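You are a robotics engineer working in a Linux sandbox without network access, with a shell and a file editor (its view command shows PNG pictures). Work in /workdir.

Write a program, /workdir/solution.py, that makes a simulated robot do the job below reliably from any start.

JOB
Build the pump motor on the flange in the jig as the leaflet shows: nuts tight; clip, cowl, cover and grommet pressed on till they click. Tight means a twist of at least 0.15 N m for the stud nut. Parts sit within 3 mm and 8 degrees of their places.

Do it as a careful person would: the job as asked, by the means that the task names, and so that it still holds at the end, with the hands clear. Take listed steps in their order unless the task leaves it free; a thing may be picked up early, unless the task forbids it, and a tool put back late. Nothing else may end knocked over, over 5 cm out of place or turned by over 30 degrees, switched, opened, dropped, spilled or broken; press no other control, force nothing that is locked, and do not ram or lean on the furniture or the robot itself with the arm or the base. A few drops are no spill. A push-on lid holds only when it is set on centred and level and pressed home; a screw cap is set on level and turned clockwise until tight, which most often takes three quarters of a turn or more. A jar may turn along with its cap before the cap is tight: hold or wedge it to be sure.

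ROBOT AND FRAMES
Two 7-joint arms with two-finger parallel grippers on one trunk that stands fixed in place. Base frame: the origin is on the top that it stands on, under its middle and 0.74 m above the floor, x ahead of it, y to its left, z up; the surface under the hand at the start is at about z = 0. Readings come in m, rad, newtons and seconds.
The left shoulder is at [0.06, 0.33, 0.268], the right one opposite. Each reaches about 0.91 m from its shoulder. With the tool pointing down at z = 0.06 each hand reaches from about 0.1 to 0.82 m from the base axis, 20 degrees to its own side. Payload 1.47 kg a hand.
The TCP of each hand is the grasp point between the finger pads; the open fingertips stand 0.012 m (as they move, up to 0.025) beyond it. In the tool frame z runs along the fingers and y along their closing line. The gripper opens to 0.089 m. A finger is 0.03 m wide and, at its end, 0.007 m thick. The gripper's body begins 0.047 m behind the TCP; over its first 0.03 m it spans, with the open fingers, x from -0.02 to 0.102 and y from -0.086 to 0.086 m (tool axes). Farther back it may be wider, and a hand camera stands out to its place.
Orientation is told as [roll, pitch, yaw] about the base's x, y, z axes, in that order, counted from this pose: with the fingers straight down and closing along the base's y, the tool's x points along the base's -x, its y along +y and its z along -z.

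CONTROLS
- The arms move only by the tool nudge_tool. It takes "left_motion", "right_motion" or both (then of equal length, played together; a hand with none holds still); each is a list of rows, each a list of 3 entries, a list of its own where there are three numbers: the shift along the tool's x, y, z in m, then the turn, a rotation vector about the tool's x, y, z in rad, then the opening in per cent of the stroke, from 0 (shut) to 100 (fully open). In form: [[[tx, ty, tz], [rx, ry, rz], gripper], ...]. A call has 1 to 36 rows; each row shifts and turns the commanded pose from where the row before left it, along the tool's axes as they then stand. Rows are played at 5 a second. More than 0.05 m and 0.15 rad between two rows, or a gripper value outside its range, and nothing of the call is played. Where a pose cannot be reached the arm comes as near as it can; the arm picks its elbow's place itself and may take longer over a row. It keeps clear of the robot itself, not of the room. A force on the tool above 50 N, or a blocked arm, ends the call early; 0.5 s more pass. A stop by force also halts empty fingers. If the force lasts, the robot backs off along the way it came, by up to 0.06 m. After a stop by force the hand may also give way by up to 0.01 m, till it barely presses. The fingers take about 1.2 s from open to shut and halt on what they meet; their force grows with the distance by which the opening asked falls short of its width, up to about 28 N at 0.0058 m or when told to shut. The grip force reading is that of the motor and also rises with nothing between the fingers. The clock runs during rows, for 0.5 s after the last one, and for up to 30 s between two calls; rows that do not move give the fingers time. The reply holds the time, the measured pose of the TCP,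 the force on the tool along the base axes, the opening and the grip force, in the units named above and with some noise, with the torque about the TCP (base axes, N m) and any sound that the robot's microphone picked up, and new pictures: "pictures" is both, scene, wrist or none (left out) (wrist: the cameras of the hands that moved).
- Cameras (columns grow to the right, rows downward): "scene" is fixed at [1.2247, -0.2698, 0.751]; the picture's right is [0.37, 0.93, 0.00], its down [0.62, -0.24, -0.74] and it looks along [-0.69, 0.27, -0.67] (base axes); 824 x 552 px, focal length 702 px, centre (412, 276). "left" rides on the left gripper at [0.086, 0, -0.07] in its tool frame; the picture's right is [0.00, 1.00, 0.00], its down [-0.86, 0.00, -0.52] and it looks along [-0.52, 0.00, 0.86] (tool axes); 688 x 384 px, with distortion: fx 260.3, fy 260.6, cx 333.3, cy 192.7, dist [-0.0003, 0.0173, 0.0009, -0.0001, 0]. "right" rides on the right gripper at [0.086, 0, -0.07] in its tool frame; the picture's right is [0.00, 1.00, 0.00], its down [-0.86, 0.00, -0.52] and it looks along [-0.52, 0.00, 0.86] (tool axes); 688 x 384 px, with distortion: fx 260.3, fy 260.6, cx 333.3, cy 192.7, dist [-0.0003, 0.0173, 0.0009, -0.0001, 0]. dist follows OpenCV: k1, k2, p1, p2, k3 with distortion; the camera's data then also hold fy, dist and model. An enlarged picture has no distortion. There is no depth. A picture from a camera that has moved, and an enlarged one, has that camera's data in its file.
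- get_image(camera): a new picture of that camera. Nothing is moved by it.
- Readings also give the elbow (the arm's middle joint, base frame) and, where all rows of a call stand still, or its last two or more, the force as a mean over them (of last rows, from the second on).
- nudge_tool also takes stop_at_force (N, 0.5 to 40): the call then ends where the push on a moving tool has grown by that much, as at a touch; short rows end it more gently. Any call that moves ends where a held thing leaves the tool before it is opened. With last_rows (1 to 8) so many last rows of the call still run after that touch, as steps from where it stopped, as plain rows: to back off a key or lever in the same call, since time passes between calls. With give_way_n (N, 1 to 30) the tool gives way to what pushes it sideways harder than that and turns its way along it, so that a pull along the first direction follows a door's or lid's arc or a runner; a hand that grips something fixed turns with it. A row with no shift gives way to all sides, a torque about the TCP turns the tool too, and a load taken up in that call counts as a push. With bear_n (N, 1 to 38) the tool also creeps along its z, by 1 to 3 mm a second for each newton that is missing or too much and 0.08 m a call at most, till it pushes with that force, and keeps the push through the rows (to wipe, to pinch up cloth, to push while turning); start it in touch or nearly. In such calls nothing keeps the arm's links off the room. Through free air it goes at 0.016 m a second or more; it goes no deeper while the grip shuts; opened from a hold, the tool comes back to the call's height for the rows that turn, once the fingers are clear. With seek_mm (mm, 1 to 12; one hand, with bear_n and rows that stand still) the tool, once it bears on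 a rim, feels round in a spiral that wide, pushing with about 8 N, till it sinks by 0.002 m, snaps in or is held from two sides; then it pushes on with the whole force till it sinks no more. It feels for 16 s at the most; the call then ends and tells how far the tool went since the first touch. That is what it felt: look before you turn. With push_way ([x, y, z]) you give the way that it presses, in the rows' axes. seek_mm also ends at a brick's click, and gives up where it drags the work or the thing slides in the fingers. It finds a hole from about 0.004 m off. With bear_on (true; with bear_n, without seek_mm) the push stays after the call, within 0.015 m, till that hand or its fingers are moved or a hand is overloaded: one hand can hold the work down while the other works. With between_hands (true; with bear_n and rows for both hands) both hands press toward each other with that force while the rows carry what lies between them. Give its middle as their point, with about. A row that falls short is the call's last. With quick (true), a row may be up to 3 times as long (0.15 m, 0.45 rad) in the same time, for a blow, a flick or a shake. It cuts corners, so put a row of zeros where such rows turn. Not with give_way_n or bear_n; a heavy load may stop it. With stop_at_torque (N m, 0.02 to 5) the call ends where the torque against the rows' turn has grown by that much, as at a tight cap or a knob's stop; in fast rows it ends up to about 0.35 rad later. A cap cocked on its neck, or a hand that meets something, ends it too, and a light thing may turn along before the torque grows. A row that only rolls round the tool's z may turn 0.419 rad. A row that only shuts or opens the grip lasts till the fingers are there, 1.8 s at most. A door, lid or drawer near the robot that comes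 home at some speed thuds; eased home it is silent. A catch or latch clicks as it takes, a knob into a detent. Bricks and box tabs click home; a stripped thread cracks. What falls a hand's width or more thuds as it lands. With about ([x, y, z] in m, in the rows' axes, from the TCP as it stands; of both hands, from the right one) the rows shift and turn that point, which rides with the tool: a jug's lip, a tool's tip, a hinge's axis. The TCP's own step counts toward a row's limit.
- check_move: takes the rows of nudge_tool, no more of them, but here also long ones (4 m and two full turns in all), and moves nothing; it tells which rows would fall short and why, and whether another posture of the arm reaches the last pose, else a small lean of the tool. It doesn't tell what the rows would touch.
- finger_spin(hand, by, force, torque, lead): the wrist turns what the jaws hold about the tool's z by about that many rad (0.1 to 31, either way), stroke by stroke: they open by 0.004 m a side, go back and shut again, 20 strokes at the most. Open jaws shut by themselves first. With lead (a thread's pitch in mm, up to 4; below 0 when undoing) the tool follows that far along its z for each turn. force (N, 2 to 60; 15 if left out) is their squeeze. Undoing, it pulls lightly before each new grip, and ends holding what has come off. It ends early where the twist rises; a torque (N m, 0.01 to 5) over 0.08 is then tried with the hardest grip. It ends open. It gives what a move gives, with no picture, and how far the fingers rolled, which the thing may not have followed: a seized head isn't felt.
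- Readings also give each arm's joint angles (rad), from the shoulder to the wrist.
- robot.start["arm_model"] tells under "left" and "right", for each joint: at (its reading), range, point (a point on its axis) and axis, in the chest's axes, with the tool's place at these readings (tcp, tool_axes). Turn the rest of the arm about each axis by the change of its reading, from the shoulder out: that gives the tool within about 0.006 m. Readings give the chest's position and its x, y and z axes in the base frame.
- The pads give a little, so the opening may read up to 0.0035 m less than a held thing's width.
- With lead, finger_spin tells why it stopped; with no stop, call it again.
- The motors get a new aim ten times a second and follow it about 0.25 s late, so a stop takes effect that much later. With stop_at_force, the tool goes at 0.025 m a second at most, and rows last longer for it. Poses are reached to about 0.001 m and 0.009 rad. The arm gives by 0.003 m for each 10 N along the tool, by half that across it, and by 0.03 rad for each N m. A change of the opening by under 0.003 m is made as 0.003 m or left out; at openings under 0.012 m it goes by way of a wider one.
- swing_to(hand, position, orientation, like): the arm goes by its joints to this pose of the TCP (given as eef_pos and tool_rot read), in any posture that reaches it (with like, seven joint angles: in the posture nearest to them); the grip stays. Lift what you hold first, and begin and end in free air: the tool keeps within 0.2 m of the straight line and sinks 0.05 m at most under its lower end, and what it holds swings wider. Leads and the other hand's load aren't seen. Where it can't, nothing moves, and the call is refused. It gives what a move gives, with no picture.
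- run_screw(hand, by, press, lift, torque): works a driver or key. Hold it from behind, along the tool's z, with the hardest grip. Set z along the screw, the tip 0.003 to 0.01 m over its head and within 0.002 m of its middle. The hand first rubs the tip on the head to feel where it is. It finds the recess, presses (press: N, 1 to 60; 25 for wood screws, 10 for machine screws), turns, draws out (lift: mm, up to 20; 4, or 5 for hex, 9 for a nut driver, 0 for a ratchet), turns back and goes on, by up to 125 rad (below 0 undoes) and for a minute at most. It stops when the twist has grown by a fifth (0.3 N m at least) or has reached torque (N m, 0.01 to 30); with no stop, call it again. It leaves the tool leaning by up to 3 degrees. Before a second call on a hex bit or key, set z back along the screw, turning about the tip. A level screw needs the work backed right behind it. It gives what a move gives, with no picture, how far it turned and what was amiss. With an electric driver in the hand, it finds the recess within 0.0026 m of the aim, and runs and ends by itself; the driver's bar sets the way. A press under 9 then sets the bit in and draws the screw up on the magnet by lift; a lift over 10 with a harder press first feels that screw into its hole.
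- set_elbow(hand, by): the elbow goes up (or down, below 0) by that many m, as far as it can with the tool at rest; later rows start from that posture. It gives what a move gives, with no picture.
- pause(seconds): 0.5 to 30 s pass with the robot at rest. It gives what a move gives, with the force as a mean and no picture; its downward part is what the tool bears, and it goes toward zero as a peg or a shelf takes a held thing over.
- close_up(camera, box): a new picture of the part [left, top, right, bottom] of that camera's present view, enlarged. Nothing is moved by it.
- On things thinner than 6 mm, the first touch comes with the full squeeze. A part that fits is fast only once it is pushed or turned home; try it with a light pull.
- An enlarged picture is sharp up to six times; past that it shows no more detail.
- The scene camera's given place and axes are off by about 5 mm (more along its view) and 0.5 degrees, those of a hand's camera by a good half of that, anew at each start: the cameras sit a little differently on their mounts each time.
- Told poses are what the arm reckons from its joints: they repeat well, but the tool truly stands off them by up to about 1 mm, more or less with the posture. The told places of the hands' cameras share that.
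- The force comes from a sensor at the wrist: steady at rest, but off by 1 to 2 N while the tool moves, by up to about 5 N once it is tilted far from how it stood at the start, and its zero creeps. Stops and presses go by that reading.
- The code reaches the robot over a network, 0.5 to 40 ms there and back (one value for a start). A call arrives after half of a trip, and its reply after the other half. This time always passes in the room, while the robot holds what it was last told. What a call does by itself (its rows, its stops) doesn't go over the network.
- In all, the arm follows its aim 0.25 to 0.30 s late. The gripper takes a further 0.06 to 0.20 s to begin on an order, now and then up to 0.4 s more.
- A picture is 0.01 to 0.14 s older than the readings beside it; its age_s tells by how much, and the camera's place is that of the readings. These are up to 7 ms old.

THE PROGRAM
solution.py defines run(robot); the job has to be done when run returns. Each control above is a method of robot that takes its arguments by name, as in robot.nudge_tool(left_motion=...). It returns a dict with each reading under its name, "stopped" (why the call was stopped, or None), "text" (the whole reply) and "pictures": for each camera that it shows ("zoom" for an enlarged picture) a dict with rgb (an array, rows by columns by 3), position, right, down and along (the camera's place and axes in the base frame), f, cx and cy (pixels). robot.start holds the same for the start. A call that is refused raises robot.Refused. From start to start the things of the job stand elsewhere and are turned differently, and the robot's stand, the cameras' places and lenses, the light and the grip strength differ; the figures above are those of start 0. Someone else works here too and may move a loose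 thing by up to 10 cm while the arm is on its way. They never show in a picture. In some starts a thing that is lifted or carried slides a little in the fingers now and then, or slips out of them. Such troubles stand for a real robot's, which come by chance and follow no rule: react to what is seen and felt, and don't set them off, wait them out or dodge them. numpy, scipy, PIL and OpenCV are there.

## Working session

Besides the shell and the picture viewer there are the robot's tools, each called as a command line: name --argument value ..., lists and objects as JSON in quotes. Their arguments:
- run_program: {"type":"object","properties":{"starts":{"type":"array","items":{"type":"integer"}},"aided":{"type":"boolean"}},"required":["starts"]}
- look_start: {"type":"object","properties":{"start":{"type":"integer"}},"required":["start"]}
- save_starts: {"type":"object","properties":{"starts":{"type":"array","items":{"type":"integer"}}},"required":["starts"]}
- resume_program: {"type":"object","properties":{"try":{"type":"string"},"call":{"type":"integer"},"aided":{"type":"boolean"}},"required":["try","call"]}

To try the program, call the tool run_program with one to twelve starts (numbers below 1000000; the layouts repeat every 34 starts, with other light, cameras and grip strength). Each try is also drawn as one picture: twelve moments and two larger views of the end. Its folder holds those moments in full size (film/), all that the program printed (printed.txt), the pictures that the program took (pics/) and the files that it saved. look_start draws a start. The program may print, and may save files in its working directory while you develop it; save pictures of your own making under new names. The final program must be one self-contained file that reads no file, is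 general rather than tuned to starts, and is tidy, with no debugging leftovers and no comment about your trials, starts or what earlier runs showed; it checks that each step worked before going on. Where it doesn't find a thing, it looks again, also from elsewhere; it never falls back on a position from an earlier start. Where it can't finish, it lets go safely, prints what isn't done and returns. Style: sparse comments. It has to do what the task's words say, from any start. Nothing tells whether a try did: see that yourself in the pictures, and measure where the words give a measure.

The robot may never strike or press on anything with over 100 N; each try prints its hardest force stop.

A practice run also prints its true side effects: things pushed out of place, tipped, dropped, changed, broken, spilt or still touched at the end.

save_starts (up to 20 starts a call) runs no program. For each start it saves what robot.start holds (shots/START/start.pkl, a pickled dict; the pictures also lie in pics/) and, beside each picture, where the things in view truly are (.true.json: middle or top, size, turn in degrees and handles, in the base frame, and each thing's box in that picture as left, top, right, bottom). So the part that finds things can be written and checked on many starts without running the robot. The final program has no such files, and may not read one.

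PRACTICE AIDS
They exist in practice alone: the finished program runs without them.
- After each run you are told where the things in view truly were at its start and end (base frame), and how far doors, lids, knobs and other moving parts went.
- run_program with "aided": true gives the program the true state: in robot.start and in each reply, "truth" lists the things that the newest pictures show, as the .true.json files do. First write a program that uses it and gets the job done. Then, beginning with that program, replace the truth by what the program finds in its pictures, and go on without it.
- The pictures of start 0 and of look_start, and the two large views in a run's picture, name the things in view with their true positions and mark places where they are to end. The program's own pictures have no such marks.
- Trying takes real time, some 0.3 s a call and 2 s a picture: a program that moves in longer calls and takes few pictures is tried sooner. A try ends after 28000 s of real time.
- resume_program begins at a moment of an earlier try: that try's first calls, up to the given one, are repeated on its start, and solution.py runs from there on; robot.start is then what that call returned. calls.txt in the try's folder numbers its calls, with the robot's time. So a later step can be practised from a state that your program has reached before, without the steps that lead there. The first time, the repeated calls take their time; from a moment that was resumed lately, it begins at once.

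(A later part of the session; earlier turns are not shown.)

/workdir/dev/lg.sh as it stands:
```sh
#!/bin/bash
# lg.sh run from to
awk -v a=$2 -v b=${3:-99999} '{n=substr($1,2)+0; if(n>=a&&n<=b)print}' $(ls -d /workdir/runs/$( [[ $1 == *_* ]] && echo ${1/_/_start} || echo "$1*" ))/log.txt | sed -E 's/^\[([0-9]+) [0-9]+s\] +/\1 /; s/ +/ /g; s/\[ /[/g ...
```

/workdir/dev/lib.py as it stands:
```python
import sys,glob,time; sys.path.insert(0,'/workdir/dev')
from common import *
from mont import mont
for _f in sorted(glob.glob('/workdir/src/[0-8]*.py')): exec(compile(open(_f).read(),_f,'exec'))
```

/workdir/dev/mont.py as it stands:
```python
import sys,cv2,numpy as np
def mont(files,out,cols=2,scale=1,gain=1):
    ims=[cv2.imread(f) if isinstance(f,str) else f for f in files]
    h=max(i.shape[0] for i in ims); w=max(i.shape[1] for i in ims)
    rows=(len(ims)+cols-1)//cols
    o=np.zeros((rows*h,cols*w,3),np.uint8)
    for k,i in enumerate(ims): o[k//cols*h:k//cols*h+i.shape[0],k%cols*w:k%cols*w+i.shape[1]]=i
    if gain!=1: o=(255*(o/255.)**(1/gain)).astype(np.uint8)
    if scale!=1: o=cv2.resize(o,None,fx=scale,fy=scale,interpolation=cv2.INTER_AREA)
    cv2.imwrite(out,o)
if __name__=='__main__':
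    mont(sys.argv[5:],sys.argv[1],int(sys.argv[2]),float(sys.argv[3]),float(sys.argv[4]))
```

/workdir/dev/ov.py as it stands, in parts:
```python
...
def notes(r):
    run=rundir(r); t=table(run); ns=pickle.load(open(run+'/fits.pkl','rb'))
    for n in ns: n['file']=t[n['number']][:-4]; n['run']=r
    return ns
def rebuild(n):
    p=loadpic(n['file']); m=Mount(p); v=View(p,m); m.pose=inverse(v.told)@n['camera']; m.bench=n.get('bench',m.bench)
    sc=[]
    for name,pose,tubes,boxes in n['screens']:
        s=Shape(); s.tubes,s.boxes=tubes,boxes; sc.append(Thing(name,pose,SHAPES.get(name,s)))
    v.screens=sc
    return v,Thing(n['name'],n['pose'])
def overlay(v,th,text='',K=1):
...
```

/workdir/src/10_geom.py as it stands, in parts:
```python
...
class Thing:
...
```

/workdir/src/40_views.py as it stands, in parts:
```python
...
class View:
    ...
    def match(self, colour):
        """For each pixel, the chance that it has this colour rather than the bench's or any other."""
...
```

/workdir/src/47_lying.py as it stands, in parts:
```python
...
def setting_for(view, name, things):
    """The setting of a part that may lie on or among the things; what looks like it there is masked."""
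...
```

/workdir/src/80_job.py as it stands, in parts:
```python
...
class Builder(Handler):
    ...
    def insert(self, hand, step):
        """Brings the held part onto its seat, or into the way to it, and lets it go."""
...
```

```bash
cd /workdir && cat src/40_views.py src/45_edges.py src/47_lying.py
```

```text
# ---------------------------------------------------------------- pictures

# Mean and spread of log(R/G), log(B/G) and log(G), each counted from the bench's.
COLOURS = {
    "bench": [(0, 0, 0, 0.05, 0.04, 0.13), (0, 0, -0.3, 0.08, 0.06, 0.35)],
    "black": [(0.22, 0.1, -1.15, 0.13, 0.11, 0.5)],
    "plate": [(0.22, 0.1, -1.1, 0.13, 0.11, 0.5)],
    "steel": [(0.23, 0.12, 0.15, 0.06, 0.06, 0.45), (0.14, 0.06, -0.5, 0.1, 0.08, 0.5)],
    "ribbed": [(0.15, 0.08, -0.7, 0.12, 0.09, 0.7)],
    "white": [(0.23, 0.1, 0.25, 0.06, 0.06, 0.45)],
    "grey": [(0.23, 0.12, -0.1, 0.06, 0.05, 0.3)],
    "beige": [(0.28, -0.06, 0.3, 0.06, 0.08, 0.35)],
    "paper": [(0.27, 0.03, 0.25, 0.05, 0.05, 0.25)],
    "brass": [(0.42, -0.7, -0.2, 0.13, 0.28, 0.55)],
    "orange": [(0.75, -0.2, 0.05, 0.25, 0.22, 0.3)],
    "copper": [(0.6, -0.05, -1.1, 0.4, 0.2, 0.5)],
    "red": [(1.3, 0.03, -0.85, 0.3, 0.15, 0.45)],
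    "teal": [(-0.6, 0.02, -0.75, 0.28, 0.09, 0.55), (-0.16, 0.045, -0.05, 0.12, 0.03, 0.25)],
    "green": [(-0.52, -0.3, -0.2, 0.2, 0.1, 0.35)],
    "blue": [(-0.2, 0.7, -0.7, 0.3, 0.25, 0.35)],
}


def sample(image, pixels):
    spots = pixels.reshape(len(pixels), -1, 2).astype(np.float32)
    values = cv2.remap(image, spots, None, cv2.INTER_LINEAR, borderMode=cv2.BORDER_REPLICATE)
    return values.reshape(*pixels.shape[:-1], *image.shape[2:])


def blurred(image, sigma):
    return cv2.GaussianBlur(image, (0, 0), sigma)


def grown(mask, by):
    return cv2.dilate(mask.astype(np.uint8), cv2.getStructuringElement(cv2.MORPH_ELLIPSE, (2 * by + 1,) * 2)) > 0


def picture_pose(picture):
    axes = np.c_[picture["right"], picture["down"], picture["along"]]
    return frame(picture["position"], turn(turn_vector(axes)))


class Mount:
    """How a camera truly sits against its told place, and how the bench looks to it."""

    def __init__(self, picture):
        self.pose = frame()
        self.learn_bench(picture["rgb"])

    def learn_bench(self, rgb):
        logs = np.log(rgb[::3, ::3].reshape(-1, 3) + 4.0)
        green = (np.abs(logs[:, 1] - logs[:, 0] - 0.3) < 0.15) & (logs[:, 1] - logs[:, 2] > 0.03)
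        self.bench = np.median(logs[green], 0) if green.mean() > 0.03 else np.log([95.0, 121.0, 104.0])


class View:
    def __init__(self, picture, mount):
        self.rgb, self.mount, self.told = picture["rgb"], mount, picture_pose(picture)
        self.focal, self.centre = picture["f"], np.array([picture["cx"], picture["cy"]]) - 0.5
        self.size = np.array(self.rgb.shape[1::-1])
        self.screens, self.balls, self.matches = [], np.zeros((0, 4)), {}

    @property
    def pose(self):
        return self.told @ self.mount.pose

    @property
    def eye(self):
        return self.pose[:3, 3]

    def pixels(self, points):
        seen = carry(inverse(self.pose), points)
        return seen[..., :2] / np.maximum(seen[..., 2:], 1e-3) * self.focal + self.centre

    def rays(self, pixels):
        flat = (pixels - self.centre) / self.focal
        return np.concatenate([flat, np.ones_like(flat[..., :1])], -1) @ self.pose[:3, :3].T

    def point(self, pixel, height):
        way = self.rays(pixel)
        return self.eye + way * (height - self.eye[2]) / way[..., 2:]

    def scale(self, point):
        """Pixels to the metre at a point."""
        return self.focal / max((point - self.eye) @ self.pose[:3, 2], 0.02)

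    def inside(self, pixels, margin=0):
        return ((pixels >= margin) & (pixels <= self.size - 1 - margin)).all(-1)

    def hits(self, thing, pixels):
        back = inverse(thing.pose)
        return thing.shape.cast(carry(back, self.eye), self.rays(pixels) @ back[:3, :3].T)

    def box(self, thing):
        corners = self.pixels(carry(thing.pose, grid(*thing.shape.extent.T)))
        return corners.min(0), corners.max(0)

    def may_hide(self, screen, thing):
        way, off = thing.middle - self.eye, screen.middle - self.eye
        return norm(off - way * np.clip(off @ way / (way @ way), 0, 1)) < screen.size + thing.size

    def render(self, things):
        """The depth and the colour that the things would show at every second pixel."""
        columns, rows = (np.arange(0.5, length, 2) for length in self.size)
        spots = grid(rows, columns)[:, ::-1]
        depth, colours = np.full(len(spots), np.inf), np.full(len(spots), "", object)
        for thing in things:
            low, high = self.box(thing)
            near = np.nonzero(((spots >= low) & (spots <= high)).all(1))[0]
            if len(near):
                hits = self.hits(thing, spots[near])
                front = hits.min(0) < depth[near]
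                depth[near[front]] = hits.min(0)[front]
                colours[near[front]] = np.array(thing.shape.colours, object)[hits.argmin(0)[front]]
        return depth.reshape(len(rows), -1), colours.reshape(len(rows), -1)

    def enlarged(self, image):
        return cv2.resize(image.astype(np.float32), tuple(self.size), interpolation=cv2.INTER_NEAREST)

    @cached_property
    def arms(self):
        mask = np.zeros(self.rgb.shape[:2], np.uint8)
        for ball, pixel in zip(self.balls, self.pixels(self.balls[:, :3])):
            way = ball[:3] - self.eye
            slant = way @ self.pose[:3, 2] / norm(way)
            if slant > 0.5:
                radius = (ball[3] + 0.006) * self.scale(ball[:3]) / slant
                cv2.circle(mask, tuple(int(x) for x in pixel), int(radius), 1, -1)
        return mask > 0

    @cached_property
    def robot(self):
        """Where the robot stands in the picture."""
        return self.arms | self.covered(self.screens, 5)

    def covered(self, things, margin):
        return grown(self.enlarged(np.isfinite(self.render(things)[0])), margin)

    @cached_property
    def tones(self):
        return blurred(np.sqrt(self.rgb.astype(np.float32) / 255), 0.8)

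    @cached_property
    def tints(self):
        logs = np.log(blurred(self.rgb.astype(np.float32), 0.6) + 4) - self.mount.bench.astype(np.float32)
        tints = np.dstack([logs[..., 0] - logs[..., 1], logs[..., 2] - logs[..., 1], logs[..., 1]])
        coarse = cv2.resize(tints, None, fx=0.125, fy=0.125, interpolation=cv2.INTER_AREA)
        drift = np.zeros_like(coarse)
        for spread, sigma in (((0.08, 0.07, 0.5), 25), ((0.06, 0.05, 0.25), 7)):
            weights = np.exp(-0.5 * (((coarse - drift) / np.float32(spread)) ** 2).sum(-1, keepdims=True))
            drift += blurred((coarse - drift) * weights, sigma) / (blurred(weights, sigma)[..., None] + 0.03)
        return tints - cv2.resize(drift, tuple(self.size))

    def density(self, colour):
        total = 0
        for row in np.float32(COLOURS[colour]):
            far = cv2.transform(np.square((self.tints - row[:3]) / row[3:]), np.ones((1, 3)))
            total = total + (1 + far / 12) ** -7.5 / (15.7 * row[3:].prod())
        return total / len(COLOURS[colour])

    @cached_property
    def bench(self):
        return self.density("bench")

    def match(self, colour):
        """For each pixel, the chance that it has this colour rather than the bench's or any other."""
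        if colour not in self.matches:
            if colour == "bench":
                self.matches[colour] = self.bench / (self.bench + 2)
            else:
                density = self.density(colour)
                self.matches[colour] = density / (density + 0.5 * self.bench + 0.12)
        return self.matches[colour]


# ---------------------------------------------------------------- finding things by colour and outline

class Setting:
    """A view with what is known to stand in front of a thing, and how well each pixel would do for its surroundings."""

    def __init__(self, view, masked, depth=None, ground=None):
        self.view, self.masked = view, masked
        self.depth = np.where(masked, 0, np.inf) if depth is None else depth
        self.ground = view.match("bench") if ground is None else ground


def likeness(setting, thing, reach):
    """The best agreement with the picture within reach of the thing's place, and the pose that has it."""
    view = setting.view
    low, high = view.box(thing)
    step = int(max(np.ceil(np.sqrt((high - low).prod()) / 36), 1))
    if step > 60 or (high - low).min() < 4:
        return 0.0, thing.pose
    columns, rows = (np.arange(int(low[i]) - 3 * step, int(high[i]) + 4 * step, step) for i in (0, 1))
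    spots = grid(rows, columns)[:, ::-1]
    hits = view.hits(thing, spots)
    body = np.isfinite(hits).any(0)
    halo = (grown(body.reshape(len(rows), -1), 3) & ~grown(body.reshape(len(rows), -1), 1)).ravel()
    colours = np.array(thing.shape.colours, object)[hits.argmin(0)]
    depth = np.where(body, hits.min(0), hits.min()) - 0.002
    span = reach * view.scale(thing.middle)
    stride = int(max(span // 4, 1))
    shifts = grid(*[np.arange(-int(span / stride + 0.5), int(span / stride + 0.5) + 1) * stride] * 2)

    def total(image, chosen):
        pixels = spots[chosen] + shifts[:, None]
        x, y = np.clip(pixels, 0, view.size - 1).transpose(2, 0, 1)
        shown = view.inside(pixels) & (setting.depth[y, x] > depth[chosen])
        return (image[y, x] * shown).sum(1), shown.sum(1)

    sums = [total(view.match(colour), body & (colours == colour)) for colour in set(colours[body]) - {None}]
    if not sums:
        return 0.0, thing.pose
    agree, shown = np.sum(sums, 0)
    ground, around = total(setting.ground, halo)
    hidden = (body & (colours != None)).sum() - shown
    scores = agree / (shown + 0.3 * hidden + 1e-6) * (0.3 + 0.7 * ground / (around + 0.15 * (halo.sum() - around) + 1e-6))
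    best = scores.argmax()
    moved = view.point(view.pixels(thing.middle) + shifts[best], thing.middle[2]) - thing.middle
    return scores[best], shifted(thing.pose, moved)


def settle(setting, thing, reach):
    """Tries an upright thing at the places within reach and in all turns."""
    name, period = thing.name, PERIODS.get(thing.name)
    yaws = np.arange(0, period, 0.27) if period else [0.0]
    score, pose = max((likeness(setting, Thing(name, level(*thing.place, yaw)), reach) for yaw in yaws), key=first)
    for share in (0.3, 0.1):
        yaws = np.array([-0.35, 0, 0.35]) * share if period else [0.0]
        score, pose = max((likeness(setting, Thing(name, pose @ level(yaw=yaw)), reach * share) for yaw in yaws), key=first)
    return score, Thing(name, pose)


# What stands out in a thing of several colours: these colours, at this height, over this radius.
LOOKS = {name: (shape.colours[:1], shape.height / 2, shape.radius) for name, shape in SHAPES.items()} | {
    "jig": (["plate", "steel", "beige"], 0.02, 0.075),
    "stator": (["teal", "black"], 0.04, 0.04),
    "shield": (["steel"], 0.014, 0.03),
    "rotor": (["ribbed", "steel"], 0.06, 0.018),
    "stand": (["beige"], 0.01, 0.024),
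    "socket": (["beige"], 0.002, 0.018),
    "cover": (["black"], 0.012, 0.022),
    "capacitor": (["white", "blue", "black"], 0.02, 0.012),
    "connector": (["green"], 0.018, 0.011),
    "bearing": (["orange"], 0.008, 0.012),
}


def paint_of(view, name):
    return np.max([view.match(colour) for colour in LOOKS[name][0]], 0)


def patches(view, name, masked, area, count):
    """Points in the area (x, y, radius) where a patch of the thing's colours stands out."""
    _, height, width = LOOKS[name]
    cell = max(width / 4, 0.002)
    steps = np.arange(-area[2] - 3 * width, area[2] + 3 * width, cell)
    points = grid(area[0] + steps, area[1] + steps, (height,)).reshape(len(steps), len(steps), 3)
    pixels = view.pixels(points)
    paint = sample(paint_of(view, name) * ~masked, pixels) * view.inside(pixels)
    paint = blurred(paint, 0.55 * width / cell) - blurred(paint, 1.5 * width / cell)
    near = np.ones((2 * int(width / cell) + 1,) * 2, np.uint8)
    peaks = (paint >= cv2.dilate(paint, near)) & (paint > 0.07) & (norm(points[..., :2] - area[:2]) < area[2])
    return points[peaks][np.argsort(-paint[peaks])[:count]]


def spot(setting, name, area, count=5):
    """Likely upright things of this kind in the area, with their scores."""
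    reach = {"stator": 0.035, "jig": 0.03, "rotor": 0.016}.get(name, 0.01)
    points = patches(setting.view, name, setting.masked, area, count)
    return [settle(setting, Thing(name, level(*point[:2])), reach) for point in points]


def evidence(views, colour, points):
    """Mean match of each row of points, from -1 to 1; what cannot be seen counts as 0."""
    total = 0
    for view in views:
        pixels = view.pixels(points)
        paint = (2 * blurred(view.match(colour), 1.5) - 1) * ~view.robot
        total = total + (sample(paint.astype(np.float32), pixels) * view.inside(pixels)).mean(-1)
    return total / len(views)


def find_leaflet(views, jig):
    """The leaflet's pose, at the middle of its lower edge."""
    along = np.linspace(-0.205, 0.205, 12)
    sheet = np.vstack([grid(along, (0,), (0.006, 0.1, 0.2, 0.29)), grid((-0.21, 0.21), (0,), np.linspace(0.02, 0.28, 8))])
    rim = np.vstack([grid(along, (0,), (0.325,)), grid((-0.24, 0.24), (0,), np.linspace(0.03, 0.28, 6))])
    lean = leaflet(frame())[0].pose
    sheet, rim, front = carry(lean, sheet), carry(lean, rim), grid(along, (-0.012,), (0,))
    trials = grid(np.arange(-0.15, 0.16, 0.03), np.arange(0.13, 0.36, 0.02), np.arange(0, 2 * np.pi, 0.1))
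    for spread in (0.02, 0.007, None):
        poses = np.array([level(*jig.place, yaw) @ level(x, y) for x, y, yaw in trials])
        on, off, before = (points @ poses[:, :3, :3].transpose(0, 2, 1) + poses[:, None, :3, 3] for points in (sheet, rim, front))
        scores = evidence(views, "paper", on) - 0.4 * evidence(views, "paper", off) + 0.4 * evidence(views, "bench", before)
        if spread:
            trials = trials[scores.argmax()] + grid(*[np.linspace(-1.5, 1.5, 9) * spread] * 3) * (2, 1, 3)
    return poses[scores.argmax()]


def find_wall(views, sheet):
    """The partition behind the leaflet, put as near as it can be where its foot does not show."""
    trials = grid(np.arange(0.19, 0.33, 0.005), np.arange(-0.12, 0.121, 0.01))
    poses = np.array([sheet @ level(0, y, 0, yaw) for y, yaw in trials])
    along = np.r_[np.linspace(-0.7, -0.24, 20), np.linspace(0.24, 0.7, 20)]
    near, far = (grid(along, (y,), (0,)) @ poses[:, :3, :3].transpose(0, 2, 1) + poses[:, None, :3, 3] for y in (-0.015, 0.015))
    scores = evidence(views, "bench", near) - evidence(views, "bench", far) - 0.3 * trials[:, 0] - 0.2 * np.abs(trials[:, 1])
    return Thing("wall", poses[scores.argmax()], Shape().box((-1500, 1500), (-8, 45), (0, 520)))
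# ---------------------------------------------------------------- measuring things by their edges

def freedom(across, up, lean, yaw):
    """How far a fit may be expected to move a thing, in mm and degrees."""
    return np.r_[np.array([across, across, up]) * MM, np.radians([lean, lean, yaw])]


def shown_edges(view, thing, screens):
    """The edge points that the camera can see: in the thing's frame, as pixels, and their normals."""
    points, tangents = thing.shape.edges(carry(inverse(thing.pose), view.eye))
    spots = carry(thing.pose, points)
    pixels = view.pixels(spots)
    ways = unit(view.pixels(carry(thing.pose, points + 1e-4 * tangents)) - pixels)
    shown = view.inside(pixels, 4) & ~thing.shape.hides(thing.pose, view.eye, spots, 0.25 * MM)
    for screen in [*screens, *view.screens]:
        if screen is not thing and view.may_hide(screen, thing):
            shown &= ~screen.shape.hides(screen.pose, view.eye, spots, -0.2 * MM)
    shown[shown] = ~view.arms[pixels[shown, 1].astype(int), pixels[shown, 0].astype(int)]
    return points[shown], pixels[shown], ways[shown, ::-1] * (-1, 1)


def best_shift(view, pixels, normals, span):
    """The shift in the picture, up to span pixels, that lays the points on edges of their own slant."""
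    stride = max(span / 12, 1.0)
    image = blurred(view.tones, 0.6 * stride)
    shifts = grid(*[np.arange(-span, span + 0.1, stride)] * 2)
    keep = slice(None, None, max(len(pixels) // 160, 1))
    spots, across = pixels[keep, None] + shifts, stride * normals[keep, None]
    along = across[..., ::-1] * (-1, 1)
    step, slide = (norm(sample(image, spots + way) - sample(image, spots - way)) for way in (across, along))
    return shifts[(np.maximum(step - slide, 0) / (step + 0.025)).mean(0).argmax()], stride


def nearest_edges(view, pixels, normals, reach):
    """How far along its normal each point is from an edge of the picture, and that edge's strength."""
    offsets = np.arange(-reach - 1, reach + 1.01, 0.5)
    spots = pixels[:, None] + offsets[:, None] * normals[:, None]
    along = 2 * normals[:, None, ::-1] * (-1, 1)
    tones = sum(sample(view.tones, spots + side * along) for side in (-1, 0, 1)) / 3
    slope, offsets = norm(tones[:, 2:] - tones[:, :-2]), offsets[2:-2]
    left, middle, right = slope[:, :-2], slope[:, 1:-1], slope[:, 2:]
    merit = ((middle >= left) & (middle > right) & (middle > 0.005)) * np.sqrt(middle) * np.exp(-1.4 * (offsets / reach) ** 2)
    best = np.arange(len(merit)), merit.argmax(1)
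    finer = 0.25 * (left - right)[best] / np.minimum((left - 2 * middle + right)[best], -1e-9)
    found = merit[best] > 0
    return (offsets[best[1]] + finer) * found, middle[best] * found


def fit(thing, views, leeway, search, screens=(), mount_leeway=None):
    """Lays the thing's edges on those in the views and tells which share of them is there.

    With mount_leeway the place of the views' camera is fitted too."""
    mount = views[0].mount
    prior = np.r_[leeway, np.full(6, 1e-7) if mount_leeway is None else mount_leeway]
    moved, support = np.zeros(12), 0.0
    for stage, reach in enumerate((5, 5, 3, 2, 2)):
        rows = []
        for view in views:
            points, pixels, normals = shown_edges(view, thing, screens)
            if len(points) < 12:
                continue
            scale, shift, stride = view.scale(thing.middle), np.zeros(2), 1
            if stage == 0 and search * scale > 3:
                shift, stride = best_shift(view, pixels, normals, search * scale)
            offsets, strength = nearest_edges(view, pixels + shift, normals, max(reach, 1.5 * stride))
            seen = carry(inverse(view.pose) @ thing.pose, points)
            slope = np.c_[normals, -(normals * seen[:, :2]).sum(1) / seen[:, 2]] * view.focal / seen[:, 2:]
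            own, levers = slope @ view.pose[:3, :3].T, points @ thing.pose[:3, :3].T
            noise = np.hypot(0.35, 0.04 * MM * scale)
            rows.append(np.c_[own, np.cross(levers, own), -slope, np.cross(slope, seen), offsets + normals @ shift,
                              strength, np.full((len(points), 2), (noise, 20 / len(points)))])
        if not rows:
            return 0.0
        rows = np.vstack(rows)
        slopes, (offsets, strength, noise, share) = rows[:, :12] * prior, rows[:, 12:].T
        step = np.zeros(12)
        for i in range(8):
            width = 1e3 if stage == i == 0 else noise * reach * (4 if stage == 0 and i < 3 else 0.7)
            weights = share * strength / (strength + 0.02) / noise ** 2 / (1 + ((offsets - slopes @ step) / width) ** 2) ** 2
            step = np.linalg.solve(slopes.T @ (slopes * weights[:, None]) + np.eye(12), slopes.T @ (weights * offsets) - moved)
        moved += step
        shift, swing, seat = np.split(step * prior, (3, 6))
        thing.pose, mount.pose = frame(thing.place + shift, turn(swing) @ thing.pose[:3, :3]), stepped(mount.pose, seat)
        close = np.abs(offsets - slopes @ step) < 2.2 * noise
        support = np.average(close * strength ** 2 / (strength ** 2 + 0.012 ** 2), weights=share)
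    return support


def rated(settings, thing, leeway, search, screens):
    """Fits the thing to the views; gives how well its edges and colours then agree with them, and the thing."""
    support = fit(thing, [setting.view for setting in settings], leeway, search, screens)
    return support * np.mean([likeness(setting, thing, 0)[0] for setting in settings]) * (thing.bottom > -0.003), thing


def best_rated(settings, found, leeway, screens):
    """The best of the rated things, tried again in turns about its own axis, which round edges do not tell apart."""
    score, thing = max(found, key=first)
    period = PERIODS.get(thing.name)
    for yaws in (np.linspace(-0.28, 0.28, 8), np.arange(np.pi / 2, period - 1, np.pi / 2)) if period and score > 0.08 else []:
        turned = [rated(settings, Thing(thing.name, thing.pose @ level(yaw=yaw)), leeway, 0, screens) for yaw in yaws]
        score, thing = max([(score, thing), *turned], key=first)
    return score, thing
# ---------------------------------------------------------------- finding a part however it lies

ALIKE = [{"steel", "white", "grey", "ribbed", "beige", None}, {"black", "plate", "ribbed", "teal", "copper"}, {"brass", "orange"}]


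def setting_for(view, name, things):
    """The setting of a part that may lie on or among the things; what looks like it there is masked."""
    depth, colours = view.render(things)
    own = set(LOOKS[name][0])
    alike = own.union(*(group for group in ALIKE if own & group))
    same = grown(view.enlarged(np.any([colours == colour for colour in alike], 0)), 2)
    ground = np.where(grown(view.enlarged(np.isfinite(depth)), 2), 1 - paint_of(view, name), view.match("bench"))
    return Setting(view, view.robot | same, np.where(view.robot, 0, view.enlarged(depth)), np.maximum(ground, 0.7 * same))


@lru_cache
def stances(name, step):
    """Turns of a part, about so many radians apart, that differ to the eye."""
    period, found = PERIODS.get(name), []
    leans = np.linspace(0, np.pi, 2 * round(np.pi / 2 / step) + 1)
    for lean in leans[leans < 1.6] if name in EITHER_WAY_UP else leans:
        for way in np.linspace(0, 2 * np.pi, max(round(2 * np.pi * np.sin(lean) / step), 1), endpoint=False):
            rolls = np.linspace(0, period, round(period / step), endpoint=False) if period else [0]
            found += [turn((0, 0, way)) @ turn((0, lean, 0)) @ turn((0, 0, roll)) for roll in rolls]
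    return found


def centred(name, middle, axes):
    return Thing(name, frame(middle - axes @ SHAPES[name].extent.mean(0), axes))


def landing(view, point, name, things):
    """Where on the line of sight through the point a part would meet the bench or a thing."""
    half = np.ptp(SHAPES[name].extent, axis=0).min() / 2
    points = view.point(view.pixels(point), np.arange(min(0.18, view.eye[2] - 0.05), half, -0.002)[:, None])
    met = np.min([thing.distance(points) for thing in things], 0) < 0.5 * half
    return points[met.argmax() if met.any() else -1]


def agreement(settings, thing, reach):
    """Moves the thing to where its best places in the views cross, and tells how well it agrees with them."""
    scores, poses = zip(*(likeness(setting, thing, reach) for setting in settings))
    square, total = 0.002 * np.eye(3), np.zeros(3)
    for setting, score, pose in zip(settings, scores, poses):
        moved = pose[:3, 3] - thing.place
        way = unit(thing.middle + moved - setting.view.eye)
        across = score * (np.eye(3) - np.outer(way, way))
        square, total = square + across, total + across @ moved
    return np.mean(scores), Thing(thing.name, shifted(thing.pose, np.linalg.solve(square, total)))


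def glimpse(settings, name, point, reach):
    """The part's rough pose near the point, by its colours, and the score."""
    return max((agreement(settings, centred(name, point, axes), reach) for axes in stances(name, 0.8)), key=first)


def identify(views, name, point, things, hints=()):
    """The pose in which a part near the point, or at one of the hinted poses, agrees best with the views, and the score."""
    settings = [setting_for(view, name, things) for view in views]
    size = SHAPES[name].size
    for reach in (0.012 + 0.4 * size, 0.004 + 0.2 * size):
        point = glimpse(settings, name, point, reach)[1].middle
    found = [agreement(settings, centred(name, point, axes), 0.002 + 0.15 * size) for axes in stances(name, 0.4)]
    trials = [thing for _, thing in sorted(found, key=first, reverse=True)[:8]]
    trials += [centred(name, thing.middle, thing.pose[:3, :3] @ DOWN) for thing in trials[:4]]
    trials += [max((item for item in found if item[1].pose[2, 2] * side > 0.99), key=first, default=found[0])[1] for side in (1, -1)]
    trials += sorted((Thing(name, pose) for pose in hints), key=lambda thing: -agreement(settings, thing, 0)[0])[:6]
    for trial in trials:
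        fit(trial, views, freedom(2, 2, 10, 10), 0.002, things)
    leeway = freedom(2, 2, 4, 4)
    return best_rated(settings, [rated(settings, trial, leeway, 0, things) for trial in trials], leeway, things)
```

```bash
cd /workdir && W=250 dev/lg.sh 031_5 733 745; echo; W=250 dev/lg.sh 031_6 474 514
```

```text
733 r t 1308.2 p [510. 5.9 163.2] err [-0.05 0.66 0.28] a [-0.2 0. -0.2] F [-0.6 0.2 -0.9] w 20.0/28N T [-0.01 -0.08 0.04]
734 jig 0.74 [-0.02 -0.52 -0.43] -0.02
735 mate stator 0.55 [-0.23 0.06 42.04 -9.49 -54.77 90.01] 0.15
736 held capacitor 0.87 0 [0.2 -0.11 0.7] [0.02 0.05 0.01]
736 slide 0.6 swing 0.58
737 r t 1309.4 p [509.9 5.3 143.6] err [-0.07 0.28 -0.4] a [-0.2 0.1 0.4] F [-0.4 0. -1.] w 20.0/28N T [0.04 -0.05 0.01]
738 r t 1312.2 p [510.5 5.7 128.1] err [0.53 0.68 2.8] a [-0.2 0.2 0.4] F [-0.1 -0.3 0.9] w 20.5/28N T [0. -0.01 0.02] stopped in row 10 (right hand): the force on the tool passed its limit at 50 N (the readings are from after the stop)
739 r t 1312.9 p [510.8 5.7 128.] err [1.06 0.73 4.23] a [0.1 -0.1 -0.] F [-0.4 -0.5 5.8] w 20.5/28N T [-0.04 0.07 0.02]
740 r t 1313.7 p [510.9 5.6 127.9] err [1.79 1.3 7.39] a [0.2 -0.1 -0.1] F [-1.1 -0.4 10.5] w 20.5/28N T [-0.07 0.18 0.01]
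741 r t 1314.4 p [510.9 5.6 127.9] err [2.11 1.45 7.82] a [0.2 -0.1 -0.1] F [-1.8 -1. 12.4] w 20.5/28N T [-0.07 0.22 0.04]
742 r t 1315.4 p [510.6 5.7 128.1] err [-0.3 0.1 0.2] a [-0.1 -0. -0.1] F [-0.5 -0.1 0.] w 20.5/28N T [-0.03 -0.02 0.03]
742 lowered 0 [-9.97 -55.21 77.11] release 74.3
743 r t 1316.6 p [510.6 5.8 128.1] err [-0.3 0.2 0.2] a [-0.1 -0. -0.1] F [-0.4 0.1 -1.] w 24.0/0N T [-0.02 -0.03 0.03]
744 r t 1317.5 p [510.5 5.2 148.9] err [-0.4 -0.4 -0.42] a [0. -0. -0.1] F [-0.7 -0.5 -1.] w 24.0/0N T [0.05 -0.07 0.04]
745 r t 1318.9 p [510.8 5.1 199.1] err [-0.1 -0.5 -0.29] a [0. -0. -0.1] F [-0.5 -0.1 -1.1] w 24.0/0N T [0.01 -0.05 0.03]

474 r t 976.8 p [499.4 50.5 168.3] err [-0.38 -0.25 24.73] a [0.1 0. -0.] F [0.2 0.3 0.1] w 18.7/4N T [-0.06 0.07 0.06] TOUCH7
475 r t 977.6 p [499.1 50. 168.1] err [0.71 0.84 5.02] a [0.3 -0.3 0.] F [0.2 0.7 5.4] w 18.7/4N T [-0.05 0.02 0.05]
476 r t 979.0 p [498.7 49.6 163.6] err [1.36 1.51 5.48] a [0.3 -0.4 0.2] F [0.2 1.3 7.1] w 20.0/9N T [-0.1 0.05 0.06]
477 r t 979.8 p [498.8 49.6 163.1] err [2.35 2.01 8.65] a [0.5 -0.7 0.2] F [-0.2 1.3 10.8] w 20.0/10N T [-0.07 0. 0.05]
478 r t 980.6 p [498.2 49.4 162.2] err [2.28 1.73 8.89] a [0.5 -0.7 0.1] F [1. 1.4 10.2] w 20.0/10N T [-0.05 -0.01 0.05]
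479 r t 981.3 p [498.7 49.8 161.8] err [2.8 2.3 9.84] a [0.5 -0.7 0.3] F [-0.2 0.9 12.2] w 20.0/10N T [-0.06 0.02 0.05]
480 r t 982.1 p [498.2 49.9 161.4] err [2.54 2.35 9.64] a [0.6 -0.8 0.3] F [0.3 0.9 12.1] w 20.0/10N T [-0.07 -0.01 0.05]
481 r t 983.1 p [498.3 49.7 161.4] err [0.1 -0.2 0.] a [0. -0.1 0.3] F [0.6 1.1 0.9] w 20.0/9N T [-0.07 -0.01 0.05]
481 lowered 0 [-1.47 -0.99 133.83] release 116
482 r t 984.3 p [498.3 49.7 161.3] err [0.1 -0.2 -0.1] a [0. -0.1 0.3] F [0.2 0.7 0.6] w 23.1/0N T [-0.07 0.02 0.05]
483 r t 985.3 p [498.3 49.8 175.4] err [0.1 -0.1 0.11] a [0. -0.1 0.3] F [0.1 0.7 0.3] w 23.1/0N T [-0.08 0.02 0.05]
484 r t 986.0 p [498.2 49.7 187.5] err [0. -0.2 0.18] a [0. -0.1 0.3] F [-0.1 0.5 0.6] w 23.1/0N T [-0.04 -0.02 0.05]
485 r t 987.3 p [498.3 49.8 187.6] err [0.1 -0.1 0.28] a [0. -0.1 0.3] F [-0.1 0.4 0.6] w 12.0/0N T [-0.03 -0.01 0.05]
486 r t 988.2 p [499.7 49.9 199.4] err [0.24 -0.73 0.09] a [-0. -0. -0.] F [-0.3 0.3 0.4] w 12.0/0N T [-0.02 -0.04 0.06]
487 r t 989.2 p [498.9 51.8 173.5] err [-0.53 1.17 0.1] a [-0. -0.2 0.1] F [0.2 0.8 0.8] w 12.0/0N T [-0.08 0.01 0.05]
488 r t 990.6 p [499.1 51.9 171.8] err [-0.33 1.27 30.73] a [-0. -0.1 0.1] F [-0.2 0.3 1.2] w 12.0/0N T [-0.07 0.02 0.05] TOUCH4
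488 felt seal 138.73
488 TROUBLE the seal is not home
489 r t 991.5 p [498.9 51.9 187.] err [-0.2 0. -0.15] a [-0. -0.1 0.] F [0.1 0.7 0.4] w 12.0/0N T [-0.07 0.02 0.04]
490 r t 993.3 p [529.6 -6.1 321.3] err [0.3 -0.1 0.55] a [0.2 0.1 -0.1] F [-0.2 1. 0.4] w 12.0/0N T [-0.12 -0.04 0.06]
491 r t 995.3 p [529.6 -5.9 321.] err [0.3 0.1 0.25] a [0.1 0.2 -0.] F [0.1 1. 0.3] w 88.4/0N T [-0.12 0. 0.07]
493 r t 999.2 p [469.9 107.2 321.4] err [0.24 -0.08 0.65] a [-0. 0.2 -0.1] F [-0.1 0.6 0.8] w 88.4/0N T [-0.03 0. 0.04]
495 r t 1001.9 p [442.9 20.8 321.4] err [0.07 -0.02 0.65] a [-0.1 0.1 -0.] F [-0.2 1. 0.3] w 88.4/0N T [-0.11 -0.02 0.01]
496 examine seal [499.48 50.64 130.68] score 0.47 [499.31 50.21 141.94] lean 6.03 bottom 136.91
497 r t 1007.5 p [443. 21. 321.1] err [0.17 0.18 0.35] a [-0.1 0.2 -0.1] F [-0.2 1. 0.4] w 12.5/0N T [-0.11 -0.02 0.02]
498 r t 1008.8 p [499.1 50.8 198.7] err [-0.36 0.17 -0.61] a [-0.1 0.1 0.1] F [0.1 1.1 0.2] w 12.5/0N T [-0.12 0. 0.05]
499 r t 1009.8 p [500.1 50.6 178.3] err [0.67 -0.03 0.95] a [-0. 0. 0.1] F [0.1 0.6 0.6] w 12.5/0N T [-0.05 0.01 0.05]
500 r t 1011.6 p [500. 50.9 171.9] err [0.57 0.27 30.83] a [-0. 0.1 0.1] F [-0.5 -0.5 1.8] w 12.5/0N T [-0.06 0.02 0.06] TOUCH6
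501 r t 1012.4 p [499.4 50.6 171.2] err [0.56 1.14 4.47] a [0.3 -0.3 0.] F [-0.4 0.7 6.8] w 12.5/0N T [-0.06 0.04 0.05]
502 r t 1013.2 p [499.4 50.6 169.9] err [1.54 1.73 8.16] a [0.4 -0.6 -0.] F [-0.5 0.4 11.2] w 12.5/0N T [-0.04 0.01 0.05]
503 r t 1014.0 p [499. 50. 165.4] err [2.12 1.88 8.7] a [0.5 -0.7 -0.] F [-0.4 1. 11.8] w 12.5/0N T [-0.06 -0.03 0.05]
504 r t 1014.7 p [498.3 49.9 160.8] err [2.22 1.85 9.06] a [0.5 -0.7 -0.] F [0.4 1.1 11.8] w 12.5/0N T [-0.05 -0.05 0.05]
505 r t 1015.5 p [498.2 49.8 155.4] err [2.1 1.85 8.47] a [0.5 -0.7 -0.] F [0.2 1.4 11.8] w 12.5/0N T [-0.04 -0.01 0.05]
506 r t 1016.3 p [498.1 50.1 150.6] err [2.09 1.98 8.48] a [0.5 -0.7 -0.] F [0.8 1. 11.1] w 12.5/0N T [-0.04 0. 0.05]
507 r t 1017.1 p [498.6 50.2 149.4] err [2.23 2.43 11.81] a [0.5 -0.7 -0.] F [-1.7 0.3 16.5] w 12.7/0N T [-0.12 0.03 0.04]
508 r t 1018.1 p [498.2 49.9 149.6] err [3.88 2.98 17.26] a [0.6 -0.9 -0.1] F [-1.1 0.4 2.] w 12.5/0N T [-0.08 0. 0.05] stopped in row 1 (right hand): the force on the tool passed its limit at 50 N (the readings are from after the stop)
509 r t 1018.9 p [498.1 49.9 149.5] err [1.41 0.73 5.04] a [0.2 -0.2 -0.1] F [-1.7 0.1 7.7] w 12.7/0N T [-0.15 0.03 0.03]
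510 r t 1019.7 p [497.8 49.7 149.4] err [2.82 1.32 10.22] a [0.3 -0.6 0.1] F [-1.4 -0.6 13.8] w 12.7/1N T [-0.17 0.03 0.04]
511 r t 1020.5 p [497.6 49.7 149.3] err [3.87 2.44 15.45] a [0.5 -0.8 0.1] F [-2.9 -2.9 22.] w 12.7/1N T [-0.25 0.06 0.07]
512 r t 1021.2 p [497.5 49.2 149.2] err [4.52 3.47 18.1] a [0.7 -1. 0.1] F [-1.7 -0.6 22.8] w 13.5/2N T [-0.14 0.02 0.03]
513 r t 1022.0 p [497. 49. 149.3] err [4.36 3.28 19.86] a [0.8 -1.1 0.2] F [-3.4 -2.7 27.7] w 13.3/1N T [-0.15 0.07 0.05]
514 r t 1022.8 p [497. 49.1 149.3] err [4.11 3.46 18.67] a [0.8 -1. 0.2] F [-4.1 -2.5 26.5] w 12.7/2N T [-0.13 0.06 0.03]
514 pressed seal 138.83 -> 116.23 of 116 force 25.9 []
```

```bash
cd /workdir && W=200 dev/lg.sh 031_1 195 300 | grep -v " [lr] t " | cut -c1-200 | head -60; W=220 dev/lg.sh 031_1 228 236; cat dev/pic.py dev/ov.py dev/s6.py
```

```text
201 pressed rotor 12.07 -> 11.97 of 12 force 7.9 []
202 STATE 3 call 202 t 249.9
203 take bearing right tilt 0.0 26 13.22 0.06
207 confirm bearing 0.7 [666.84 -106.55 0.16] moved [-0.52 0.18 0.12] 0.0
209 confirm bearing 0.0 [668.74 -115.03 0.15] moved [1.9 -8.48 -0.01] 0.0
209 TROUBLE the bearing is not where it was
211 hunt bearing [(0.77, 747, -149, 4), (0.77, 474, 67, 6), (0.7, 551, -58, 19), (0.68, 549, -139, 7)]
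219 examine bearing [747.46 -149.41 4.4] score 0.44 [746.16 -150.5 4.29] lean 0.26 bottom 0.23
219 take bearing right tilt 0.0 26 13.08 0.06
222 confirm bearing 0.69 [746.24 -150.08 -0.16] moved [0.06 0.42 -0.16] 0.0
224 confirm bearing 0.59 [746.74 -149.65 0.64] moved [0.5 0.43 0.8] -0.0
228 held bearing 0.8 0 [0.39 -0.24 0.07] [0. 0. 0.]
231 held bearing 0.87 0 [-0.17 0.26 0.38] [-0.08 0.31 -0.]
231 slide 0.52 swing 0.4
232 insert bearing camera 165.09 merit 4.79
235 TROUBLE the bearing slipped out of the right hand
242 examine bearing [400.07 -50.44 110.21] score 0.22 [393.79 -56.88 90.11] lean 94.19 bottom 76.85
243 hunt bearing [(0.79, 358, 19, 42), (0.78, 541, -49, 39), (0.75, 199, -117, 14), (0.69, 520, -167, 9)]
252 examine bearing [357.79 18.6 41.69] score 0.22 [365.72 18.54 17.69] lean 86.38 bottom 4.47
260 examine bearing [540.85 -49.44 38.76] score 0.04 [543.07 -52.25 5.44] lean 26.85 bottom -4.0
263 hunt bearing [(0.83, 540, -53, 37), (0.67, 518, -162, 18), (0.59, 483, -79, 5), (0.52, 560, -124, 11)]
270 examine bearing [539.99 -53.38 36.84] score 0.12 [548.2 -51.05 26.2] lean 97.72 bottom 12.78
277 examine bearing [517.87 -161.71 17.81] score 0.0 [516.18 -161.12 7.03] lean 89.16 bottom -6.03
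279 hunt bearing [(0.73, 348, -102, 42), (0.73, 349, 8, 42), (0.72, 96, -127, 12), (0.65, 483, -79, 6)]
289 examine bearing [348.17 -101.82 42.4] score 0.1 [345.08 -88.6 41.1] lean 69.55 bottom 27.53
298 examine bearing [349.48 8.36 42.11] score 0.2 [334.28 4.16 17.56] lean 90.16 bottom 4.55
228 held bearing 0.8 0 [0.39 -0.24 0.07] [0. 0. 0.]
229 r t 280.7 p [746.3 -149.6 40.2] err [-0.44 0.05 -0.25] a [0.1 -0.1 0.1] F [-0.1 -0.2 -0.4] w 26.1/28N T [0.04 0.01 0.02]
230 r t 281.4 p [747. -149.4 48.4] err [0.26 0.25 -0.05] a [0.1 -0.1 0.1] F [0.5 -0.2 -0.3] w 26.1/28N T [0.03 0.08 0.02]
231 held bearing 0.87 0 [-0.17 0.26 0.38] [-0.08 0.31 -0.]
231 slide 0.52 swing 0.4
232 r t 282.6 p [746.7 -149.7 92.5] err [-0.04 -0.05 0.06] a [0.1 -0.1 0.1] F [-0.1 -0.2 -0.3] w 26.1/28N T [0.02 0.01 0.02]
232 insert bearing camera 165.09 merit 4.79
233 r t 285.0 p [534.9 -88.9 92.3] err [0.24 0.1 -0.2] a [-0.3 -0. -0.1] F [0.2 -0.2 0.1] w 26.1/28N T [0.04 0.03 0.02]
234 r t 287.4 p [428.5 -58.5 193.6] err [28.42 -8.08 -0.42] a [-0.3 -0.1 -0.3] F [0.1 -0.3 0.] w 0.0/21N T [0.03 0.02 0.02] heard: thud stopped in row 10 (right hand): the held thing left the tool
235 r t 288.8 p [428.5 -58.1 193.8] err [0. 0.4 0.2] a [0. 0.1 -0.] F [0. -0.3 0.] w 30.7/0N T [0.05 0.02 0.02]
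235 TROUBLE the bearing slipped out of the right hand
236 r t 290.2 p [447. -94.9 300.4] err [0.42 -0.47 0.12] a [0.1 -0.2 -0.1] F [-0.3 -0.3 0.3] w 30.7/0N T [0.04 -0.03 0.]
import sys,glob,os
sys.path.insert(0,'/workdir/dev')
from mont import mont
def table(run):
    calls=[l.split() for l in open(run+'/calls.txt')]
    nums=[int(c[0]) for c in calls if c and c[0].isdigit() and 'close_up' in c]
    if os.path.exists(run+'/pics.pkl'): nums=__import__('pickle').load(open(run+'/pics.pkl','rb'))
    files=sorted(glob.glob(run+'/pics/*_zoom.png'),key=lambda f:int(os.path.basename(f).split('_')[0]))
    return dict(zip(nums[::-1],files[::-1]))
if __name__=='__main__':
    r=sys.argv[1]; run=sorted(glob.glob('/workdir/runs/'+(r.replace('_','_start') if '_' in r else r+'*')))[0]
    t=table(run); fs=[t[int(a)] for a in sys.argv[2:]]
    n=len(fs); cols=1 if n==1 else 2 if n<=6 else 3 if n<=12 else 4
    mont(fs,'/workdir/pics/m.png',cols,1 if cols<=2 else 0.75 if cols==3 else 0.55,1.3)
import sys; sys.path.insert(0,'/workdir/dev')
from lib import *
from pic import table
def rundir(r): return sorted(glob.glob('/workdir/runs/'+(r.replace('_','_start') if '_' in r else r+'*')))[0]
def notes(r):
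    run=rundir(r); t=table(run); ns=pickle.load(open(run+'/fits.pkl','rb'))
    for n in ns: n['file']=t[n['number']][:-4]; n['run']=r
    return ns
def rebuild(n):
    p=loadpic(n['file']); m=Mount(p); v=View(p,m); m.pose=inverse(v.told)@n['camera']; m.bench=n.get('bench',m.bench)
    sc=[]
    for name,pose,tubes,boxes in n['screens']:
        s=Shape(); s.tubes,s.boxes=tubes,boxes; sc.append(Thing(name,pose,SHAPES.get(name,s)))
    v.screens=sc
    return v,Thing(n['name'],n['pose'])
def overlay(v,th,text='',K=1):
    im=cv2.resize((255*(v.rgb[:,:,::-1]/255.)**.7).astype(np.uint8),None,fx=K,fy=K,interpolation=cv2.INTER_CUBIC)
    pts,px,nn=shown_edges(v,th,[])
    if len(px):
        off,st=nearest_edges(v,px,nn,2); noise=np.hypot(.35,.04*MM*v.scale(th.middle))
        for q,o,s in zip(px,off,st):
            c=(0,255,0) if abs(o)<2.2*noise and s>.012 else (0,255,255) if abs(o)<2.2*noise and s>0 else (255,0,255)
            cv2.circle(im,tuple(int(x) for x in np.round(((q+.5)*K-.5)*16)),18,c,-1,cv2.LINE_AA,4)
    cv2.putText(im,text,(5,18),0,.6,(0,0,255),2); return im
if __name__=='__main__':
    ns=notes(sys.argv[1]); out=[]
    for a in sys.argv[2:]:
        for n in ns:
            if str(n['number'])==a or a==n['tag']+':'+n['name'] or a==n['tag'] or a==str(n['number'])+n['tag']:
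                v,th=rebuild(n); out.append(overlay(v,th,'%d %s %s %.2f'%(n['number'],n['tag'],n['name'],n['support'])))
    k=len(out); cols=1 if k==1 else 2 if k<=6 else 3 if k<=12 else 4
    mont(out,'/workdir/pics/m.png',cols,1 if cols<=2 else .75 if cols==3 else .55)
import sys; sys.path.insert(0,'/workdir/dev')
from ov import *
from itertools import groupby
for r in sys.argv[2:]:
    ns=[n for n in notes(r) if n['tag']=='examine' and (sys.argv[1]=='all' or n['name']==sys.argv[1])]
    for k,(key,g) in enumerate(groupby(ns,key=lambda n:(n['name'],float(n['support'])))):
        if k>=3: break
        g=list(g); n=g[0]; vs=[rebuild(x)[0] for x in g]
        for v in vs: v.screens=[s for s in v.screens if s.name in('gripper','mast')]
        things=[Thing(a,b) for a,b in n['things']]; t0=time.time()
        sc,t=identify(vs,n['name'],n['point'],things,n['hints'])
        print(r,n['number'],n['name'],'was %.2f now %.2f'%(n['support'],sc),(t.place/MM).round(1),'lean %.1f yaw %.1f'%(np.degrees(lean_of(t.pose)),np.degrees(yaw_of(t.pose))),'%.0fs'%(time.time()-t0),flush=True)
```

```bash
cd /workdir && W=200 dev/lg.sh 031_1 300 2000 | grep "examine" | awk '{gsub(/[\[\]]/,""); if (($4-481)^2+($5+77)^2<30^2) print}' | cut -c1-150; python3 dev/pic.py 031_1 243 263 279
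```

```text
308 examine bearing 480.94 -77.24 6.24 score 0.09 464.78 -59.83 23.51 lean 93.85 bottom 10.27
335 examine bearing 469.96 -76.56 8.42 score 0.07 463.19 -58.47 24.55 lean 119.62 bottom 11.28
574 examine bearing 469.96 -76.56 8.42 score 0.07 464.07 -60.56 26.24 lean 133.33 bottom 14.05
743 examine bearing 469.96 -76.56 8.42 score 0.06 463.83 -59.21 26.01 lean 136.81 bottom 14.24
858 examine bearing 469.96 -76.56 8.42 score 0.08 466.88 -55.11 16.04 lean 135.62 bottom 4.09
1076 examine bearing 483.51 -77.58 4.4 score 0.09 466.73 -60.06 16.24 lean 131.2 bottom 3.83
1106 examine bearing 469.96 -76.56 8.42 score 0.11 465.9 -62.14 22.95 lean 93.24 bottom 9.75
1181 examine bearing 483.17 -77.36 5.47 score 0.11 471.29 -65.86 16.68 lean 112.97 bottom 3.16
1222 examine bearing 482.02 -78.39 5.85 score 0.11 468.84 -70.5 19.63 lean 112.44 bottom 6.1
1475 examine bearing 483.88 -78.59 5.09 score 0.13 469.92 -70.48 22.95 lean 112.61 bottom 9.42
1511 examine bearing 469.96 -76.56 8.42 score 0.14 469.98 -48.88 13.62 lean 80.65 bottom 0.15
1673 examine bearing 469.96 -76.56 8.42 score 0.1 469.07 -51.56 18.62 lean 110.92 bottom 5.05
```

View /workdir/pics/m.png

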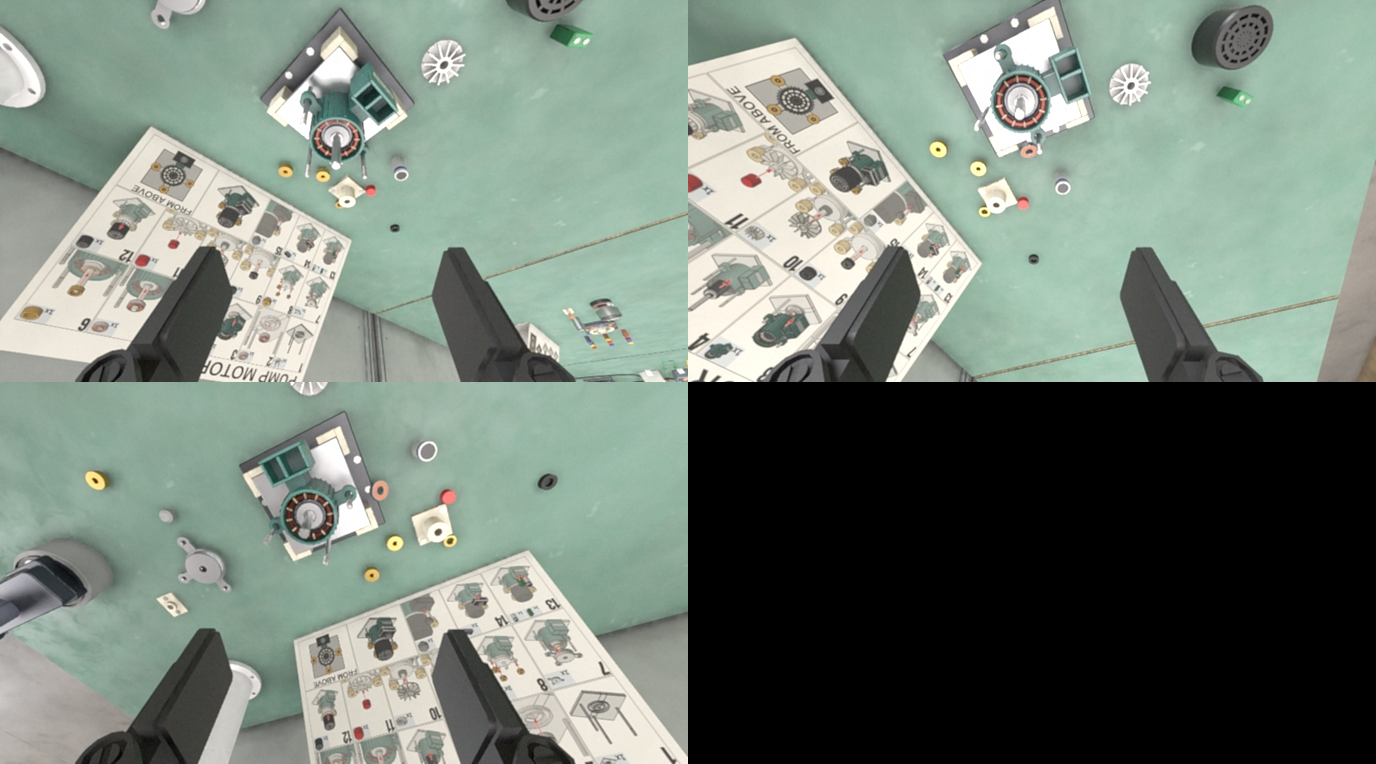

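```bash
cd /workdir && python3 - <<'P'
import sys; sys.path.insert(0,'dev')
from ov import *
ns=[n for n in notes('031_1') if n['tag']=='examine' and 300<n['number']<=308]
out=[]
vs=[rebuild(n)[0] for n in ns]
things=[Thing(a,b) for a,b in ns[0]['things']]
for n,v in zip(ns,vs):
    v.screens=[s for s in v.screens if s.name in('gripper','mast')]
    out.append(overlay(v,Thing(n['name'],n['pose']),str(n['number'])))
for v in vs:
    s=setting_for(v,'bearing',things)
    im=np.dstack([v.match('steel'),s.ground*.5,v.match('orange')]); 
    out.append((255*im).astype(np.uint8))
mont(out,'pics/m.png',3,.7)
P
```

```text
(no output)
```

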